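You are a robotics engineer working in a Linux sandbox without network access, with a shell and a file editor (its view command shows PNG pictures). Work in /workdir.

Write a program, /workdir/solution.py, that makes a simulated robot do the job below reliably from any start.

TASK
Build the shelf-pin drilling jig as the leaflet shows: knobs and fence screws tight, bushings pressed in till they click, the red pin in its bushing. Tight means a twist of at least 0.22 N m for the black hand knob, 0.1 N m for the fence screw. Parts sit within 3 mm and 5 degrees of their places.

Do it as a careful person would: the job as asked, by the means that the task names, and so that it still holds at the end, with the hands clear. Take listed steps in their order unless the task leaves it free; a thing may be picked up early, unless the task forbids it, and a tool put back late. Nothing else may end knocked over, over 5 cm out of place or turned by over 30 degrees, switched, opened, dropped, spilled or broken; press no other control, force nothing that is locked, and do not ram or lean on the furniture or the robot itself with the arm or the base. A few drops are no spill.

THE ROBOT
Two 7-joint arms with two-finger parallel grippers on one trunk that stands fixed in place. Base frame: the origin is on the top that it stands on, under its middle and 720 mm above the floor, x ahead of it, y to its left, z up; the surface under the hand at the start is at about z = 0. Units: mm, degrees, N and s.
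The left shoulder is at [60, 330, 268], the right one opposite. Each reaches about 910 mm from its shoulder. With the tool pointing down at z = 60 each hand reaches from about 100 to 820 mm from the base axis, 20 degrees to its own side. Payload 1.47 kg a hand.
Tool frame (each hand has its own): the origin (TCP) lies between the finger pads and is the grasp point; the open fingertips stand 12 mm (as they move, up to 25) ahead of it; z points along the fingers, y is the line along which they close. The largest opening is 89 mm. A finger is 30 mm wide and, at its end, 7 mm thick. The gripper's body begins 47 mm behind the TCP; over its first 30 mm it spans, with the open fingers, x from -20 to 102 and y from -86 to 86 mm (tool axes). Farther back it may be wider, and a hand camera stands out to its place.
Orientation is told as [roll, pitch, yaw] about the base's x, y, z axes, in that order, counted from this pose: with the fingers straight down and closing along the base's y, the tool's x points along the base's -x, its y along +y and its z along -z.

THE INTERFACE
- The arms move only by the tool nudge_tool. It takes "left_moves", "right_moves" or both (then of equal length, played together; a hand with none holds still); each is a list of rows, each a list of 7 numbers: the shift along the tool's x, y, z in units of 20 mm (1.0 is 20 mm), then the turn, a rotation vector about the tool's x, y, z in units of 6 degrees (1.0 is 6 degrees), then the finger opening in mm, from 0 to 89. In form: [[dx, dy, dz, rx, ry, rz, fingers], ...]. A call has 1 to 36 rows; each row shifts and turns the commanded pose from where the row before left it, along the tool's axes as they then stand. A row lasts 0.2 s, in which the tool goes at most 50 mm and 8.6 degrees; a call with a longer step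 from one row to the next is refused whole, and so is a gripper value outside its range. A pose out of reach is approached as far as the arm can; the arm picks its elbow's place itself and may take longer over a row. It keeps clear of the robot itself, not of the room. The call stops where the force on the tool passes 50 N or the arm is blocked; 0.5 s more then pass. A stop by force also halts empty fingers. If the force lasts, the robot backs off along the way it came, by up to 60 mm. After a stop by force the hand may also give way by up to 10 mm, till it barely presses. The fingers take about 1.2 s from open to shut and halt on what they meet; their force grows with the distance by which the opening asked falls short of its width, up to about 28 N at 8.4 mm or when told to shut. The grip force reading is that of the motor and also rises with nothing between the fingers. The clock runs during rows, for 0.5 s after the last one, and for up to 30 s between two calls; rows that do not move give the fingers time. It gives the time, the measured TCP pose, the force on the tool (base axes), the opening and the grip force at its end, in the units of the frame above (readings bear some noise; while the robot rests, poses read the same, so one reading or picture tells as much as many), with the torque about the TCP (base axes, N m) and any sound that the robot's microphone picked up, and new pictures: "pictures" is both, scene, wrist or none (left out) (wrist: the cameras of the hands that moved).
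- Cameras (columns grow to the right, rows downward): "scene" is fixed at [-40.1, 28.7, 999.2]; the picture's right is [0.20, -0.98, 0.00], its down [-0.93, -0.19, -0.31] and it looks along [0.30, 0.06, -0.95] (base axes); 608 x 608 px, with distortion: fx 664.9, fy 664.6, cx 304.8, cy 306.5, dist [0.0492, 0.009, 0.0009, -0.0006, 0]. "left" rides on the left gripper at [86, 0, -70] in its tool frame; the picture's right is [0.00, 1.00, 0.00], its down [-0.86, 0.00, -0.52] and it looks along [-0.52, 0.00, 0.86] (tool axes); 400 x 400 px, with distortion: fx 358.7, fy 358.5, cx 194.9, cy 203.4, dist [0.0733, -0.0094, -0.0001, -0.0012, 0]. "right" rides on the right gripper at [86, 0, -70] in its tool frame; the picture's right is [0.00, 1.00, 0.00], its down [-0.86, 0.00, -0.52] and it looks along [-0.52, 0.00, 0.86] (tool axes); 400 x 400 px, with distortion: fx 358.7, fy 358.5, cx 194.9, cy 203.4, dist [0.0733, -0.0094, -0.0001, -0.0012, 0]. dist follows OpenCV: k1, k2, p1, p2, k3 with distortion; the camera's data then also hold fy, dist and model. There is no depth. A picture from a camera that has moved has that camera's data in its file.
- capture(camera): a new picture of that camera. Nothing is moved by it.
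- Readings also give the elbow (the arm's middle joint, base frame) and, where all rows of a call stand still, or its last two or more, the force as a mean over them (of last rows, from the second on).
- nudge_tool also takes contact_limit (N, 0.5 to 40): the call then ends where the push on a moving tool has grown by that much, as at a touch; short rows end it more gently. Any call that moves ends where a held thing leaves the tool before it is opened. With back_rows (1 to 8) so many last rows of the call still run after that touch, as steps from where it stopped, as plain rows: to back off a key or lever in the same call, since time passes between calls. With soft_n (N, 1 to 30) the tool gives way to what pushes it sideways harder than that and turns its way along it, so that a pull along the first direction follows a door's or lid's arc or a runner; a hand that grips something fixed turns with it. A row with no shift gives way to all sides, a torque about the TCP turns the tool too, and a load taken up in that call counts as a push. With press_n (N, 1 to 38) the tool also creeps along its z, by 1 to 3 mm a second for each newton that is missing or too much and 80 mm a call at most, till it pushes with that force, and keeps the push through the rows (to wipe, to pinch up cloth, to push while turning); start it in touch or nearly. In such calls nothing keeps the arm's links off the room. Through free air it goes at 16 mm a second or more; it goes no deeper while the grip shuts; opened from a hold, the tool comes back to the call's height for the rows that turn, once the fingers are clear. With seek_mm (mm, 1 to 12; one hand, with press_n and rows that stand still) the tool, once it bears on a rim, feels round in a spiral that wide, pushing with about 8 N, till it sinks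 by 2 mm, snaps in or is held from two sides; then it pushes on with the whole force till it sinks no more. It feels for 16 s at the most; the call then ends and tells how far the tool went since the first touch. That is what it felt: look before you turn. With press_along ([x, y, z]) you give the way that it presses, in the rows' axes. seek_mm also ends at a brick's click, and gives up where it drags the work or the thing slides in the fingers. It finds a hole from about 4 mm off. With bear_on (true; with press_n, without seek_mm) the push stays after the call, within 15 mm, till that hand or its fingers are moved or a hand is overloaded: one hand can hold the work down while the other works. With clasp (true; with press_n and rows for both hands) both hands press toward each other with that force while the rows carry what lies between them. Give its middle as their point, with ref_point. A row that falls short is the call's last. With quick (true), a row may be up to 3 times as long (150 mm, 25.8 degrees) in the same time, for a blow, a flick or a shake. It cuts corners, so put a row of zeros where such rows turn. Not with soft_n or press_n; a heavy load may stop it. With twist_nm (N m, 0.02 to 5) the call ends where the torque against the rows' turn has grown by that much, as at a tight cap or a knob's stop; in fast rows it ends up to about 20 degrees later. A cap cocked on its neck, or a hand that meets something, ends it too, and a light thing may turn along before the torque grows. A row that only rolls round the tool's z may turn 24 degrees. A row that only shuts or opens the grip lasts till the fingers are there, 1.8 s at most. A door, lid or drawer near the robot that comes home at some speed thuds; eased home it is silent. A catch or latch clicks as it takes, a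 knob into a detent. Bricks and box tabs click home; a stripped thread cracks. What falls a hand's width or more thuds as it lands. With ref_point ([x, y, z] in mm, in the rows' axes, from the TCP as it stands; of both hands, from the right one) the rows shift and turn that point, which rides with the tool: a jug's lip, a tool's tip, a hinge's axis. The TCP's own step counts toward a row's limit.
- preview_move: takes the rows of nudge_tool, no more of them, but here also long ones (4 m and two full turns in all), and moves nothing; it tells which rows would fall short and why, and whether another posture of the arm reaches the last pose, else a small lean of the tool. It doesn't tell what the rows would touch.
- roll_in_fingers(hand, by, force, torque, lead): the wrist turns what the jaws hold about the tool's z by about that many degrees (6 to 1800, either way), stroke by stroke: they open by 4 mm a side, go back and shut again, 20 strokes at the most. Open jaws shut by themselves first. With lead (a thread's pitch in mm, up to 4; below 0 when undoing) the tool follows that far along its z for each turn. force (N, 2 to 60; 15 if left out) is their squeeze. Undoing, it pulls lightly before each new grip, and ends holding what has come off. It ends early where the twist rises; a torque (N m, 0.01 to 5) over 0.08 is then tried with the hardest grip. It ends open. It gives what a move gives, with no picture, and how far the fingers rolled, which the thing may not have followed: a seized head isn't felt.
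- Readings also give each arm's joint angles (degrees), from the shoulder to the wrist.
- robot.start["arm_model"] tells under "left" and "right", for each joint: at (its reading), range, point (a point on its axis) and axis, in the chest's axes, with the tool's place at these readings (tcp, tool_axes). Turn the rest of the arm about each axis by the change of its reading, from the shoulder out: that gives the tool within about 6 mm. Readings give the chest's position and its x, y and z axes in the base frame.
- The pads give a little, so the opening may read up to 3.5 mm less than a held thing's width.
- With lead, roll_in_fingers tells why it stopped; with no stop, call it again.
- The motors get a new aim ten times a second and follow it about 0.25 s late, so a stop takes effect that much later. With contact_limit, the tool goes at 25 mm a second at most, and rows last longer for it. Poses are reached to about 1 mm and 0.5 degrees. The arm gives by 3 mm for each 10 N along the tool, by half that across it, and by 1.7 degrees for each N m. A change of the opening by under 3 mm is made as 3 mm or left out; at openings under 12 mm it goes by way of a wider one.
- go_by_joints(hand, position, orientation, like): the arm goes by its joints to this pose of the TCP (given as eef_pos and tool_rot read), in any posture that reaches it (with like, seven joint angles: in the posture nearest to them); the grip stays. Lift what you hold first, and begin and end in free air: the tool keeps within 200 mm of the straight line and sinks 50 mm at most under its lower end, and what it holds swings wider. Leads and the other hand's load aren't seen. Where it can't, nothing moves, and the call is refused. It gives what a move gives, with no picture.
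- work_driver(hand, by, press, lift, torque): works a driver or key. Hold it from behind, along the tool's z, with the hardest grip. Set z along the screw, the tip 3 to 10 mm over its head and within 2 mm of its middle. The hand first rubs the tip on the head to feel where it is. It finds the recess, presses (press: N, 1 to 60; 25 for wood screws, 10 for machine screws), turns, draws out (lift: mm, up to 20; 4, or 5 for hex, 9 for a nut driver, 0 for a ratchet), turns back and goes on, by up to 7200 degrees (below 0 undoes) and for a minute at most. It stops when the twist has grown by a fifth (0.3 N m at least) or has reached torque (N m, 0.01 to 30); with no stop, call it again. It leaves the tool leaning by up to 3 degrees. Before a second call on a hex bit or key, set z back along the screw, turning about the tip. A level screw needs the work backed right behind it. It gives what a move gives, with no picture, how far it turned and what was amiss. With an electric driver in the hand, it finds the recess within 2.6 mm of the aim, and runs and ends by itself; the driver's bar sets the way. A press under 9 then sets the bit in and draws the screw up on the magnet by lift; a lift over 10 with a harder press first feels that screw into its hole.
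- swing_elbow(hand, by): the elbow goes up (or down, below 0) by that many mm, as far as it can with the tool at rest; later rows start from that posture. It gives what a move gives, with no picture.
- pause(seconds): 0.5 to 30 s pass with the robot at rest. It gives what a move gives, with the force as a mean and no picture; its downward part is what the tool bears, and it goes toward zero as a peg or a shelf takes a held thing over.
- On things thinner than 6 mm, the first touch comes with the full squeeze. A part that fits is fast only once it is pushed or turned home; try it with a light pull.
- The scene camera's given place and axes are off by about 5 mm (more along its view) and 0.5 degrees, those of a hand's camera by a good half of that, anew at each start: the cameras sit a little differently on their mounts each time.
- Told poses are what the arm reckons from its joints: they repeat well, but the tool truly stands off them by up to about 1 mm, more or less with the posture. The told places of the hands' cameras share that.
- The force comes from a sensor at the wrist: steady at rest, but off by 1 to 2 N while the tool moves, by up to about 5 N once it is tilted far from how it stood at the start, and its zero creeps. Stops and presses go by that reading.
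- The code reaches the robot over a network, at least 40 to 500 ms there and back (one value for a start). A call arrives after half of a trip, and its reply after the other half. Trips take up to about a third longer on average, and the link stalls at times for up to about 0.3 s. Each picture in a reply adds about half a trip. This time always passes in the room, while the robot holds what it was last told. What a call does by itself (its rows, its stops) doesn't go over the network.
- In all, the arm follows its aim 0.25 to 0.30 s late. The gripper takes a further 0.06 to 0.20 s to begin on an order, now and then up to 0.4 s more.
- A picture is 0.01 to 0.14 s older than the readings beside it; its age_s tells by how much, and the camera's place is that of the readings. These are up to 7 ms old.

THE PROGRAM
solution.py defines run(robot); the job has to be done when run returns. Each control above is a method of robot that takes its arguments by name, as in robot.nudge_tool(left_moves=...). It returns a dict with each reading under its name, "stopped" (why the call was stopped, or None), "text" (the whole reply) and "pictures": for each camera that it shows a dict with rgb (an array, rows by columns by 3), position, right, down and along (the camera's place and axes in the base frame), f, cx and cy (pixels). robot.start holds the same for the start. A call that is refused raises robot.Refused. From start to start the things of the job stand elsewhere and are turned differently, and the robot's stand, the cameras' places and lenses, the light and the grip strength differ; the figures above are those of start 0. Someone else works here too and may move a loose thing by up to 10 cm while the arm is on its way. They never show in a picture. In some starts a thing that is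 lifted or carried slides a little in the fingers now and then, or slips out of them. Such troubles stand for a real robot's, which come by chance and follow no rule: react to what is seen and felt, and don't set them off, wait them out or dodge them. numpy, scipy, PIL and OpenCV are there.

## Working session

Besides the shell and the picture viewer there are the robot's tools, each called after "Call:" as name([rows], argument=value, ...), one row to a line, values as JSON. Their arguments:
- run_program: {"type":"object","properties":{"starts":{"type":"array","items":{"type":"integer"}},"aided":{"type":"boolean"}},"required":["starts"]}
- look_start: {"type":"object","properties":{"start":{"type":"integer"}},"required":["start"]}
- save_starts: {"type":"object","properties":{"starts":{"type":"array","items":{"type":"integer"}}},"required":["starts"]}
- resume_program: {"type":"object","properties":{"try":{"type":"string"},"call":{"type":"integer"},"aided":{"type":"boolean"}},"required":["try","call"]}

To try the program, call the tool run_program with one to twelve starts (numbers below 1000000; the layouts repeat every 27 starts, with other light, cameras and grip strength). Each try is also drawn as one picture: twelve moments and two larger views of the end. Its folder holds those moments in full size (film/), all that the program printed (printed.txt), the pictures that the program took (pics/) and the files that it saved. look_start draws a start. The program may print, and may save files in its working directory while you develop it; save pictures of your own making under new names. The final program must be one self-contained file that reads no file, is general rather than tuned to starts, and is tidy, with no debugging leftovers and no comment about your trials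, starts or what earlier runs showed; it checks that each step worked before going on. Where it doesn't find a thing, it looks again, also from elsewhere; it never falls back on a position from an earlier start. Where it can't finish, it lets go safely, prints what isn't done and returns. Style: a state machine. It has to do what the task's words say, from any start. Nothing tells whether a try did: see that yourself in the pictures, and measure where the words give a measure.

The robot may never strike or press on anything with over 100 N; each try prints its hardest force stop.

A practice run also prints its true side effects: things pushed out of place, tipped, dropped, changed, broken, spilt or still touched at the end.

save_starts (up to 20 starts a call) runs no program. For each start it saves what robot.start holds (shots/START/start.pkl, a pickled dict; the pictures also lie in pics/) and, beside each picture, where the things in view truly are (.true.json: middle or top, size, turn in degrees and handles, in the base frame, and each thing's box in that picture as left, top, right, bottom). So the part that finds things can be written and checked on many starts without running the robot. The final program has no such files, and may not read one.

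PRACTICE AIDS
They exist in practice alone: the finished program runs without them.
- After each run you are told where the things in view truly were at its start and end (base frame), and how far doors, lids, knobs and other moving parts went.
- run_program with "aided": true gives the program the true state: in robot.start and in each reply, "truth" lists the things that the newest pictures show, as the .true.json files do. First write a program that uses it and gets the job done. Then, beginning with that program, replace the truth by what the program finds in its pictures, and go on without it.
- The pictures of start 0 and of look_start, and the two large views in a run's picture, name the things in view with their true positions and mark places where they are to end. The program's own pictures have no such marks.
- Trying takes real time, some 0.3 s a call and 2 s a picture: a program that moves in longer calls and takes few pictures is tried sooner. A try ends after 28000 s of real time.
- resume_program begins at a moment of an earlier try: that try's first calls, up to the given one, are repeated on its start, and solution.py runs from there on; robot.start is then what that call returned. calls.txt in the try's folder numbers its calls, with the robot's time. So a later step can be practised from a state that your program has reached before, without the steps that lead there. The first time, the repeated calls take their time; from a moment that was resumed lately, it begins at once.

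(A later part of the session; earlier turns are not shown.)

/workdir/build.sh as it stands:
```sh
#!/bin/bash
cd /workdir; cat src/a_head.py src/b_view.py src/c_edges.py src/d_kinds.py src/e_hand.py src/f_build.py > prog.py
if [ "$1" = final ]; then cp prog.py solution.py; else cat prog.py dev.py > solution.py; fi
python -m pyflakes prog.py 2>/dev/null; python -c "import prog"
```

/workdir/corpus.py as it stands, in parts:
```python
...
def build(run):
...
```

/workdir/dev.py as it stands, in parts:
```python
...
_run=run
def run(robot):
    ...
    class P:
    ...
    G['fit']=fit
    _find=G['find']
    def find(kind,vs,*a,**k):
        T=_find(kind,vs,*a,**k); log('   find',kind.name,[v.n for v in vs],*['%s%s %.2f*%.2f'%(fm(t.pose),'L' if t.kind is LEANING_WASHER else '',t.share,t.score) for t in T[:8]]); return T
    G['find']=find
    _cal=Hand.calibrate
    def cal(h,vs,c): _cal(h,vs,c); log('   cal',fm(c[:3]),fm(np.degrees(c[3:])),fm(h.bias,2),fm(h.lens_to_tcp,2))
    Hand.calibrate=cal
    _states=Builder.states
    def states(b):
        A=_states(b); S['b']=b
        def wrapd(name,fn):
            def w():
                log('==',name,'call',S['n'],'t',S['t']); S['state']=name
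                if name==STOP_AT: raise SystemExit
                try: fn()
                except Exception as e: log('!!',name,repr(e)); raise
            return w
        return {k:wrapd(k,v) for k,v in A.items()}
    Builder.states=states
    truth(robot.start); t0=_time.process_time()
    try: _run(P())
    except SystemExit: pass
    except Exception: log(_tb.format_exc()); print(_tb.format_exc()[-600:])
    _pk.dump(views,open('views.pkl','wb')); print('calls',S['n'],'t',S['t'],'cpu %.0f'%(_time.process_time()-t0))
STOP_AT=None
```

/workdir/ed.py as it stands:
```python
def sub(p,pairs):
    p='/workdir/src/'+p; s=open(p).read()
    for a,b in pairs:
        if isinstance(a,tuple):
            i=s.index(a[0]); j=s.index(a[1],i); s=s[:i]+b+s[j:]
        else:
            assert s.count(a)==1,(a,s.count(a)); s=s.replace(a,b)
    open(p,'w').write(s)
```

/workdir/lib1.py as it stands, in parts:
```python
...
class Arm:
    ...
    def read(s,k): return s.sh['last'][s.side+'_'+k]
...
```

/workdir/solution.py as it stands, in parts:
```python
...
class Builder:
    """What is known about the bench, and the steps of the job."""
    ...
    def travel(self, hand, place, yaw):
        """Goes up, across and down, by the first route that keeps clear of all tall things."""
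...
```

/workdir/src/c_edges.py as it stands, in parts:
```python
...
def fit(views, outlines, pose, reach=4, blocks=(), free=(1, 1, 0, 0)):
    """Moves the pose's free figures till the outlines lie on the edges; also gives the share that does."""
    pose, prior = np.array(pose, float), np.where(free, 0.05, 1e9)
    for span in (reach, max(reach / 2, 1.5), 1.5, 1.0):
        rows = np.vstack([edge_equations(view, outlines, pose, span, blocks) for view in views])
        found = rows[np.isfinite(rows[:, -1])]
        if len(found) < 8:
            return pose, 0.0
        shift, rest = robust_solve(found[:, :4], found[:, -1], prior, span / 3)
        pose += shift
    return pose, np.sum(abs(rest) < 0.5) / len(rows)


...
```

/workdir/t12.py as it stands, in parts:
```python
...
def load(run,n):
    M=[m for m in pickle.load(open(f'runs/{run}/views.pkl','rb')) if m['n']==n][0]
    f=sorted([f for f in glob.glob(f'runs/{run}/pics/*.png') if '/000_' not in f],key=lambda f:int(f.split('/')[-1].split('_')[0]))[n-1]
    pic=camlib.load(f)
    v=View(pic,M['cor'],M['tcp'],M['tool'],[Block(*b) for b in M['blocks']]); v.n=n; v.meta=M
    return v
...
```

Call:
run_program(starts=[40,31], aided=true)

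```text
start 40: the program ran to its end; ended at 437 s after 226 calls; force stops 0; side effects: none; picture: runs/027_start40/film.png
truly, at the start (base frame, mm): jig base middle [270.0, 60.0, 37.0], turned -90.0 degrees; guide bar middle [372.0, 91.0, 9.0], turned -93.0 degrees; jig fence middle [439.0, 29.0, 10.0], turned -87.0 degrees; jig spacer middle [443.0, 169.0, 10.0], turned -77.0 degrees; fender washer middle [248.0, -184.0, 19.0], turned -92.0 degrees; jig spacer middle [378.0, 269.0, 10.0], turned -63.0 degrees; fender washer middle [261.0, -240.0, 24.0], turned -87.0 degrees; index pin middle [306.0, -245.0, 26.0], turned -90.0 degrees; drill bushing middle [254.0, 365.0, 21.0], turned -90.0 degrees; drill bushing middle [254.0, 315.0, 21.0], turned -90.0 degrees; drill bushing middle [254.0, 265.0, 21.0], turned -90.0 degrees; drill bushing middle [306.0, 365.0, 21.0], turned -90.0 degrees; drill bushing middle [306.0, 315.0, 21.0], turned -90.0 degrees; drill bushing middle [306.0, 265.0, 21.0], turned -90.0 degrees; black hand knob middle [454.0, 254.0, 11.0], turned -112.0 degrees; fence screw middle [306.0, -145.0, 21.0], turned -90.0 degrees
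truly, at the end (base frame, mm): jig base middle [270.0, 60.0, 37.0], turned -90.0 degrees; guide bar middle [247.0, 59.0, 47.0], turned -90.0 degrees; jig fence middle [439.0, 29.0, 10.0], turned -87.0 degrees; fender washer middle [248.0, -184.0, 19.0], turned -92.0 degrees; fender washer middle [248.0, -254.0, 19.0], turned -106.0 degrees; index pin middle [306.0, -245.0, 26.0], turned -90.0 degrees; drill bushing middle [254.0, 365.0, 21.0], turned -90.0 degrees; drill bushing middle [254.0, 315.0, 21.0], turned -90.0 degrees; drill bushing middle [254.0, 265.0, 21.0], turned -90.0 degrees; drill bushing middle [306.0, 365.0, 21.0], turned -90.0 degrees; drill bushing middle [306.0, 315.0, 21.0], turned -90.0 degrees; drill bushing middle [306.0, 265.0, 21.0], turned -90.0 degrees; black hand knob middle [454.0, 254.0, 11.0], turned -112.0 degrees; fence screw middle [306.0, -145.0, 21.0], turned -90.0 degrees; black hand knob middle [444.0, 357.0, 11.0], turned -102.0 degrees; fence screw middle [306.0, -195.0, 21.0], turned -90.0 degrees
fit washer 1: the washer lies where it cannot be picked up
fit washer 1: the washer lies where it cannot be picked up
fit washer 1: the washer lies where it cannot be picked up
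fit washer 1: the washer lies where it cannot be picked up
fit washer 1: the washer lies where it cannot be picked up
Not done: "fit washer 1" and all that follows it.
calls 226 t 437.0 cpu 46

start 31: the program ran to its end; ended at 417 s after 198 calls; force stops 0; side effects: none; picture: runs/027_start31/film.png
truly, at the start (base frame, mm): jig base middle [220.0, 10.0, 37.0], turned -90.0 degrees; guide bar middle [332.0, -21.0, 9.0], turned -95.0 degrees; jig fence middle [397.0, 8.0, 10.0], turned -86.0 degrees; jig spacer middle [308.0, 206.0, 10.0], turned -101.0 degrees; fender washer middle [204.0, -215.0, 29.0], turned -90.0 degrees; jig spacer middle [309.0, 282.0, 10.0], turned -89.0 degrees; fender washer middle [204.0, -274.0, 29.0], turned -89.0 degrees; index pin middle [256.0, -295.0, 26.0], turned -90.0 degrees; drill bushing middle [204.0, 315.0, 21.0], turned -90.0 degrees; drill bushing middle [204.0, 265.0, 21.0], turned -90.0 degrees; drill bushing middle [204.0, 215.0, 21.0], turned -90.0 degrees; drill bushing middle [256.0, 315.0, 21.0], turned -90.0 degrees; drill bushing middle [256.0, 265.0, 21.0], turned -90.0 degrees; drill bushing middle [256.0, 215.0, 21.0], turned -90.0 degrees; black hand knob middle [406.0, 203.0, 11.0], turned -104.0 degrees; fence screw middle [256.0, -195.0, 21.0], turned -90.0 degrees
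truly, at the end (base frame, mm): jig base middle [220.0, 10.0, 37.0], turned -90.0 degrees; guide bar middle [198.0, 11.0, 47.0], turned -90.0 degrees; jig fence middle [397.0, 8.0, 10.0], turned -86.0 degrees; fender washer middle [204.0, -215.0, 29.0], turned -90.0 degrees; fender washer middle [204.0, -274.0, 29.0], turned -89.0 degrees; index pin middle [256.0, -295.0, 26.0], turned -90.0 degrees; drill bushing middle [204.0, 315.0, 21.0], turned -90.0 degrees; drill bushing middle [204.0, 265.0, 21.0], turned -90.0 degrees; drill bushing middle [204.0, 215.0, 21.0], turned -90.0 degrees; drill bushing middle [256.0, 315.0, 21.0], turned -90.0 degrees; drill bushing middle [256.0, 265.0, 21.0], turned -90.0 degrees; drill bushing middle [256.0, 215.0, 21.0], turned -90.0 degrees; black hand knob middle [406.0, 203.0, 11.0], turned -104.0 degrees; fence screw middle [256.0, -195.0, 21.0], turned -90.0 degrees; black hand knob middle [283.0, 379.0, 11.0], turned -50.0 degrees; fence screw middle [256.0, -245.0, 21.0], turned -90.0 degrees
fit washer 1: the washer lies where it cannot be picked up
fit washer 1: the washer lies where it cannot be picked up
fit washer 1: the washer lies where it cannot be picked up
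fit washer 1: the washer lies where it cannot be picked up
fit washer 1: the washer lies where it cannot be picked up
Not done: "fit washer 1" and all that follows it.
calls 198 t 417.1 cpu 46
```

```bash
cd /workdir && python - <<'EOF'
from ed import sub
sub('c_edges.py',[('        pose += shift\n    return pose, np.sum','        pose += shift * free\n    return pose, np.sum')])
s=open('dev.py').read()
s=s.replace("""    _states=Builder.states
""","""    import io as _io, base64 as _b64
    names={k:v for k,v in G.items() if isinstance(v,(Kind,Seat)) or v in (Thing,Hand,Load,Block,Trouble,OutOfReach) if not k.startswith('_')} if False else {}
    for k,v in list(G.items()):
        if isinstance(v,(Kind,Seat)) or (isinstance(v,type) and k in ('Thing','Hand','Load','Block','Trouble','OutOfReach','Seat')): names[k]=v
        elif k.endswith('_SEATS'): names.update({f'{k}{i}':x for i,x in enumerate(v)})
    ids={id(v):k for k,v in names.items()}
    class Pk(_pk.Pickler):
        def persistent_id(s,o): return 'robot' if isinstance(o,P) else ids.get(id(o))
    class Up(_pk.Unpickler):
        def persistent_load(s,k): return S['P'] if k=='robot' else names[k]
    def save(b,name):
        if b.troubles: return
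        for h in (b.left,b.right): h.reply={k:v for k,v in h.reply.items() if k not in ('pictures','truth','arm_model')}
        o=_io.BytesIO(); Pk(o).dump(b.__dict__); saved[name]=(S['n'],_b64.b64encode(o.getvalue()).decode()); _pk.dump(saved,open('states.pkl','wb'))
    saved={}
    if RESUME:
        S['n']=RESUME[1]; _init=Builder.__init__
        def init(b,r): _init(b,r); b.__dict__.update(Up(_io.BytesIO(_b64.b64decode(RESUME[2]))).load())
        Builder.__init__=init
    _states=Builder.states
""").replace("""        A=_states(b); S['b']=b
""","""        A=_states(b); S['b']=b
        if RESUME: K=list(A); A={k:A[k] for k in K[K.index(RESUME[0]):]}
""").replace("""                if name==STOP_AT: raise SystemExit
""","""                save(b,name)
                if name==STOP_AT: raise SystemExit
""").replace("try: _run(P())","S['P']=P()\n    try: _run(S['P'])").replace("STOP_AT=None","STOP_AT=None; RESUME=None")
s=s.replace("""    names={k:v for k,v in G.items() if isinstance(v,(Kind,Seat)) or v in (Thing,Hand,Load,Block,Trouble,OutOfReach) if not k.startswith('_')} if False else {}""","    names={}")
open('dev.py','w').write(s)
open('res.py','w').write('''import sys,pickle,os
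# res.py run "state" ["stop state"]
os.system('/workdir/build.sh'); n,b=pickle.load(open(f'/workdir/runs/{sys.argv[1]}/states.pkl','rb'))[sys.argv[2]]
open('/workdir/solution.py','a').write(f"\\nRESUME=({sys.argv[2]!r},{n},{b!r})\\nSTOP_AT={(sys.argv[3] if len(sys.argv)>3 else None)!r}\\n"); print('call',n)
''')
open('tr.sh','w').write('''#!/bin/bash
# tr.sh run from to  : compact trace
sed -n "/== $2/,/== ${3:-zzzz}/p" /workdir/runs/$1/trace.txt | grep -v "${4:-settle\\|travel.move\\|^   look}" | sed 's/STOP stopped in row/STOP/; s/(.* hand): the force on the tool changed.*/touch/; s/-0.0 /0 /g; s/ 0.0 / 0 /g; s/\\[0.0 /[0 /g; s/ Tz-\\?0.0[01]//' | cut -c1-150
''')
EOF
chmod +x tr.sh; ./build.sh; ./tr.sh 027_start40 "fit spacer 1" "fit washer 1" | grep "insert.slide\|shows\|carry_to"; ./tr.sh 027_start31 "fit spacer 1" "fit washer 1" | grep "insert.slide\|shows\|carry_to"
```

```text
   fit spacer/carry_to [22] [246.61 -64.25 -0.30 148.20] d [0.16 -0.77 0.00] 0.85
   fit spacer/shows [23] [247.30 -64.48 0.07 38.00] d [0.10 -0.02 0.00] 0.48
   fit spacer/carry_to [26] [247.61 185.73 -0.20 149.30] d [0.11 -0.68 0.00] 0.89
   fit spacer/shows [27] [246.74 185.59 0.12 38.00] d [-0.43 -0.54 0.00] 0.51
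   fit guide bar/carry_to [31] [246.91 61.12 -0.04 149.90] d [-0.16 0.40 -0.04] 0.94
   fit guide bar/shows [32] [246.93 59.96 0.34 56.00] d [-0.21 -0.88 0.23] 0.89
   fit spacer/carry_to [22] [200.96 -115.09 70.00 148.60] d [0.53 -0.56 0.00] 0.84
   fit spacer/shows [23] [198.14 -113.25 0.18 38.00] d [0.33 0.30 0.00] 0.65
   fit spacer/carry_to [26] [197.65 136.55 70.20 147.40] d [0.36 -0.55 0.00] 0.84
   fit spacer/shows [27] [197.65 135.63 0.18 38.00] d [-0.29 -0.83 0.00] 0.48
   fit guide bar/carry_to [31] [197.98 10.13 -0.48 149.50] d [0.20 -0.25 -0.08] 0.95
   fit guide bar/shows [32] [198.53 10.77 -0.41 56.00] d [0.11 0.24 -0.14] 0.92
```

Call:
run_program(starts=[40,31], aided=true)

```text
start 40: the program ran to its end; ended at 1447 s after 819 calls; force stops 0; side effects: none; picture: runs/028_start40/film.png
truly, at the start (base frame, mm): jig base middle [270.0, 60.0, 37.0], turned -90.0 degrees; guide bar middle [372.0, 91.0, 9.0], turned -93.0 degrees; jig fence middle [439.0, 29.0, 10.0], turned -87.0 degrees; jig spacer middle [443.0, 169.0, 10.0], turned -77.0 degrees; fender washer middle [248.0, -184.0, 19.0], turned -92.0 degrees; jig spacer middle [378.0, 269.0, 10.0], turned -63.0 degrees; fender washer middle [261.0, -240.0, 24.0], turned -87.0 degrees; index pin middle [306.0, -245.0, 26.0], turned -90.0 degrees; drill bushing middle [254.0, 365.0, 21.0], turned -90.0 degrees; drill bushing middle [254.0, 315.0, 21.0], turned -90.0 degrees; drill bushing middle [254.0, 265.0, 21.0], turned -90.0 degrees; drill bushing middle [306.0, 365.0, 21.0], turned -90.0 degrees; drill bushing middle [306.0, 315.0, 21.0], turned -90.0 degrees; drill bushing middle [306.0, 265.0, 21.0], turned -90.0 degrees; black hand knob middle [454.0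, 254.0, 11.0], turned -112.0 degrees; fence screw middle [306.0, -145.0, 21.0], turned -90.0 degrees
truly, at the end (base frame, mm): jig base middle [271.0, 59.0, 37.0], turned -91.0 degrees; guide bar middle [249.0, 59.0, 47.0], turned -91.0 degrees; jig fence middle [439.0, 29.0, 10.0], turned -87.0 degrees; jig spacer middle [251.0, 184.0, 28.0], turned -77.0 degrees; fender washer middle [251.0, 184.0, 57.0], turned -46.0 degrees; index pin middle [306.0, -245.0, 26.0], turned -90.0 degrees; drill bushing middle [254.0, 365.0, 21.0], turned -90.0 degrees; drill bushing middle [254.0, 315.0, 21.0], turned -90.0 degrees; drill bushing middle [254.0, 265.0, 21.0], turned -90.0 degrees; drill bushing middle [306.0, 365.0, 21.0], turned -90.0 degrees; drill bushing middle [306.0, 315.0, 21.0], turned -90.0 degrees; drill bushing middle [306.0, 265.0, 21.0], turned -90.0 degrees; black hand knob middle [251.0, 185.0, 69.0], turned -158.0 degrees; fence screw middle [306.0, -145.0, 21.0], turned -90.0 degrees; black hand knob middle [247.0, -66.0, 69.0], turned -137.0 degrees; fence screw middle [306.0, -195.0, 21.0], turned -90.0 degrees
fit washer 2: the washer does not get to the tray's corner
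fit washer 2: the washer does not get to the tray's corner
press in bushing 1: the bushing is not where it was
press in bushing 1: the bushing is not where it was
press in bushing 1: the bushing is not where it was
press in bushing 1: the bushing is not where it was
press in bushing 1: the bushing is not where it was
Not done: "press in bushing 1" and all that follows it.
calls 819 t 1447.4 cpu 74

start 31: the program ran to its end; ended at 1041 s after 573 calls; force stops 0; side effects: none; picture: runs/028_start31/film.png
truly, at the start (base frame, mm): jig base middle [220.0, 10.0, 37.0], turned -90.0 degrees; guide bar middle [332.0, -21.0, 9.0], turned -95.0 degrees; jig fence middle [397.0, 8.0, 10.0], turned -86.0 degrees; jig spacer middle [308.0, 206.0, 10.0], turned -101.0 degrees; fender washer middle [204.0, -215.0, 29.0], turned -90.0 degrees; jig spacer middle [309.0, 282.0, 10.0], turned -89.0 degrees; fender washer middle [204.0, -274.0, 29.0], turned -89.0 degrees; index pin middle [256.0, -295.0, 26.0], turned -90.0 degrees; drill bushing middle [204.0, 315.0, 21.0], turned -90.0 degrees; drill bushing middle [204.0, 265.0, 21.0], turned -90.0 degrees; drill bushing middle [204.0, 215.0, 21.0], turned -90.0 degrees; drill bushing middle [256.0, 315.0, 21.0], turned -90.0 degrees; drill bushing middle [256.0, 265.0, 21.0], turned -90.0 degrees; drill bushing middle [256.0, 215.0, 21.0], turned -90.0 degrees; black hand knob middle [406.0, 203.0, 11.0], turned -104.0 degrees; fence screw middle [256.0, -195.0, 21.0], turned -90.0 degrees
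truly, at the end (base frame, mm): jig base middle [219.0, 12.0, 37.0], turned -90.0 degrees; guide bar middle [197.0, 11.0, 47.0], turned -90.0 degrees; jig fence middle [397.0, 8.0, 10.0], turned -86.0 degrees; fender washer middle [197.0, -114.0, 57.0], turned -89.0 degrees; index pin middle [256.0, -295.0, 26.0], turned -90.0 degrees; drill bushing middle [204.0, 315.0, 21.0], turned -90.0 degrees; drill bushing middle [205.0, 265.0, 21.0], turned -90.0 degrees; drill bushing middle [204.0, 215.0, 21.0], turned -90.0 degrees; drill bushing middle [197.0, -69.0, 53.0], turned -90.0 degrees; drill bushing middle [256.0, 265.0, 21.0], turned -90.0 degrees; drill bushing middle [256.0, 215.0, 21.0], turned -90.0 degrees; black hand knob middle [197.0, 137.0, 69.0], turned -145.0 degrees; fence screw middle [256.0, -195.0, 21.0], turned -90.0 degrees; black hand knob middle [196.0, -113.0, 69.0], turned -85.0 degrees; fence screw middle [256.0, -245.0, 21.0], turned -90.0 degrees; padauk strip middle [236.0, 568.0, 16.0], turned -91.0 degrees
fit spacer 2: the fingers missed the spacer
press in bushing 2: the right hand did not get to its place
press in bushing 2: the left hand did not get to its place
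press in bushing 2: the right hand did not get to its place
press in bushing 2: the left hand did not get to its place
press in bushing 2: the bushing does not go in
Not done: "press in bushing 2" and all that follows it.
calls 573 t 1040.7 cpu 57
```

```bash
cd /workdir; ./tr.sh 028_start40 "fit washer 1" "start knob 1" | grep "==\|T fender\|push.glide\|take\.\|insert\|!!\|carry_to\|shows" | awk '{print}' | cut -c1-110 | head -90
```

```text
== fit washer 1 call 121 t 240.8
#129 258 r take.grip [261.4 -240.1 45.0] [0 0 -69.3] F[-0.2 -0.1 -0.2] w 23.2  
      T fender washer [250.0, -253.0, 19.0] -105.0 0
      T fender washer [247.0, -257.0, 19.0] -105.0 0
      T fender washer [242.0, -260.0, 19.0] -105.0 0
      T fender washer [239.0, -263.0, 19.0] -105.0 0
#176 335 r take.grip [230.7 -270.9 40.0] [0 0 -135.1] F[-0.2 0 0.1] w 24.0  
      T fender washer [248.0, -54.0, 138.0] -61.0 0
   fit washer/carry_to [43] [248.01 -52.80 44.72 139.04] d [-0.15 0.01 0.00] 0.74
      T fender washer [248.0, -65.0, 57.0] -61.0 0
   fit washer/shows [44] [247.99 -64.61 -0.25 58.00] d [-0.07 -0.11 0.00] 0.96
== fit washer 2 call 204 t 374.3
      T fender washer [253.0, -186.0, 19.0] -91.0 0
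      T fender washer [259.0, -185.0, 19.0] -91.0 0
      T fender washer [261.0, -185.0, 19.0] -91.0 0
      T fender washer [262.0, -185.0, 19.0] -91.0 0
      T fender washer [267.0, -186.0, 19.0] -91.0 0
      T fender washer [269.0, -186.0, 19.0] -91.0 0
      T fender washer [270.0, -186.0, 19.0] -91.0 0
      T fender washer [274.0, -183.0, 19.0] -91.0 0
      T fender washer [273.0, -259.0, 19.0] -87.0 0
      T fender washer [267.0, -256.0, 19.0] -87.0 0
      T fender washer [261.0, -255.0, 19.0] -87.0 0
!! fit washer 2 Trouble("the washer does not get to the tray's corner")
      T fender washer [260.0, -254.0, 19.0] -87.0 0
== fit washer 2 call 348 t 606.0
      T fender washer [257.0, -255.0, 19.0] -87.0 0
      T fender washer [253.0, -256.0, 19.0] -87.0 0
      T fender washer [249.0, -258.0, 19.0] -86.0 0
      T fender washer [245.0, -261.0, 19.0] -86.0 0
      T fender washer [242.0, -262.0, 19.0] -86.0 0
      T fender washer [241.0, -263.0, 19.0] -86.0 0
      T fender washer [240.0, -264.0, 19.0] -86.0 0
!! fit washer 2 Trouble("the washer does not get to the tray's corner")
== fit washer 2 call 502 t 848.1
#509 869 r take.grip [230.4 -271.2 39.7] [0.2 0 -135.0] F[-0.3 -0.6 0.5] w 23.2  
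      T fender washer [249.0, 196.0, 139.0] -42.0 1
   fit washer/carry_to [107] [249.86 197.46 44.85 139.92] d [0.10 -0.30 0.00] 0.51
      T fender washer [249.0, 185.0, 57.0] -45.0 0
   fit washer/shows [108] [249.18 186.00 -0.35 58.00] d [0.37 0.17 0.00] 0.93
== start knob 1 call 523 t 890.9
```

```bash
cd /workdir && ./tr.sh 028_start40 "fit washer 2" "start knob 1" "travel.move\|^   look\|fit parts" | sed -n '1,44p' | cut -c1-130 | grep -v "push.move\|settle.move"
```

```text
== fit washer 2 call 204 t 374.3
#205 377 r move.follow [248.6 -183.6 159.1] [0 0.1 -90.0] F[-0.1 0.2 -0.3] w 32.8  
#207 378 r move.follow [247.7 -184.7 95.2] [0 0 -90.0] F[-0.1 -0.2 -0.3] Tz0.02 w 32.8  
   find washer [45, 46] [248.3 -183.5 0 20.0] 0.88*0.90
#209 380 r move.follow [223.7 -184.6 93.5] [0.1 0.1 -109.7] F[0 -0.2 -0.3] w 0  
#210 382 r move.follow [223.5 -183.9 58.0] [0.1 0 -109.6] F[-0.2 -0.3 0.0] w 0  
#211 386 r glide.follow [223.9 -184.0 42.9] [0.1 0 -109.6] F[-0.1 -0.4 -0.3] w 0  
#212 388 r glide.follow [234.5 -186.9 43.9] [0.1 0 -110.1] F[-0.2 0 -0.1] w 0 STOP 8 touch
#213 389 r glide.follow [232.2 -186.4 48.7] [0.1 0.1 -110.1] F[-0.3 -0.2 -0.3] w 0  
#214 390 r glide.follow [232.1 -187.1 93.3] [0.1 0.1 -110.0] F[-0.1 -0.4 -0.3] w 0  
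#215 392 r move.follow [254.9 -186.1 159.1] [-0.2 0.1 -89.9] F[0.2 -0.3 0.0] w 34.0  
      T fender washer [253.0, -186.0, 19.0] -91.0 0
#217 394 r move.follow [254.6 -185.8 95.5] [-0.2 0 -89.9] F[-0.1 -0.2 0.0] w 34.0  
   find washer [47, 48] [253.7 -184.9 0 20.0] 0.86*0.89
#219 396 r move.follow [229.9 -191.2 93.3] [0.2 -0.1 -96.4] F[0.1 -0.4 -0.1] w 0  
#220 397 r move.follow [229.9 -191.0 58.2] [0.1 -0.2 -96.4] F[0.3 -0.5 -0.1] w 0  
#221 401 r glide.follow [230.2 -191.2 43.8] [-0.3 0.1 -96.4] F[-0.2 -0.3 -0.2] w 0  
#222 403 r glide.follow [241.6 -192.5 44.3] [-0.2 0.2 -96.4] F[-0.3 -0.6 1.7] w 0 STOP 8 touch
#223 404 r glide.follow [239.5 -192.5 48.6] [-0.2 0.1 -96.3] F[-0.4 -0.2 -0.1] w 0  
#224 406 r glide.follow [239.5 -192.3 93.4] [-0.2 0.2 -96.4] F[0.1 -0.3 -0.2] w 0  
#225 408 r move.follow [261.4 -186.7 159.2] [0.2 -0.2 -89.9] F[-0.2 -0.1 -0.1] w 34.0  
      T fender washer [259.0, -185.0, 19.0] -91.0 0
#227 409 r move.follow [260.6 -186.7 94.7] [0 -0.2 -90.0] F[-0.2 0.1 -0.3] w 34.0  
   find washer [49, 50] [259.0 -184.6 0 20.0] 0.92*0.89
#229 411 r move.follow [234.6 -189.8 92.9] [0.1 -0.2 -98.7] F[-0.2 -0.5 -0.2] w 0  
#230 413 r move.follow [234.9 -189.5 58.6] [-0.1 0.3 -98.6] F[-0.3 -0.1 -0.1] w 0  
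#231 416 r glide.follow [234.9 -189.4 44.4] [-0.1 0.3 -98.6] F[0.1 -0.1 0.2] Tz0.02 w 0  
#232 419 r glide.follow [244.1 -190.4 44.2] [-0.1 0.3 -98.6] F[0 0 -0.1] w 0 STOP 7 touch
#233 420 r glide.follow [241.6 -190.2 48.6] [-0.1 0.3 -98.6] F[-0.1 -0.2 -0.3] w 0  
#234 421 r glide.follow [241.9 -190.6 93.4] [0 0.4 -98.6] F[-0.2 -0.3 -0.5] w 0  
#235 423 r move.follow [264.2 -185.0 159.5] [0.2 -0.2 -90.1] F[0.2 -0.5 -0.3] w 34.0  
      T fender washer [261.0, -185.0, 19.0] -91.0 0
#237 425 r move.follow [263.1 -185.2 94.8] [-0.4 0 -89.6] F[0.4 -0.3 0.1] w 34.0  
   find washer [51, 52] [260.9 -184.8 0 20.0] 0.89*0.89
#239 427 r move.follow [237.3 -190.6 93.1] [0.1 -0.2 -98.6] F[0 -0.4 -0.4] w 0  
#240 429 r move.follow [236.9 -189.8 57.9] [0.1 -0.3 -98.6] F[0.1 -0.2 -0.3] w 0  
#241 432 r glide.follow [237.2 -189.5 43.6] [0.1 -0.2 -98.6] F[-0.1 -0.4 -0.1] Tz0.02 w 0  
#242 434 r glide.follow [245.5 -191.1 44.1] [0.1 -0.2 -98.6] F[0.2 -0.7 0.4] w 0 STOP 6 touch
#243 435 r glide.follow [242.9 -190.7 49.2] [0.1 -0.2 -98.6] F[0.1 -0.3 -0.2] w 0  
#244 437 r glide.follow [243.8 -191.8 93.3] [0.3 0.2 -98.8] F[0.5 -0.7 -0.2] w 0  
#245 439 r move.follow [264.9 -186.7 159.0] [-0.1 0.1 -90.2] F[0 -0.2 0.1] w 34.0  
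      T fender washer [262.0, -185.0, 19.0] -91.0 0
#247 440 r move.follow [265.4 -186.5 94.4] [-0.1 0.1 -90.3] F[0 0.1 0.1] w 34.0  
   find washer [53, 54] [262.7 -184.7 0 20.0] 0.91*0.91
```

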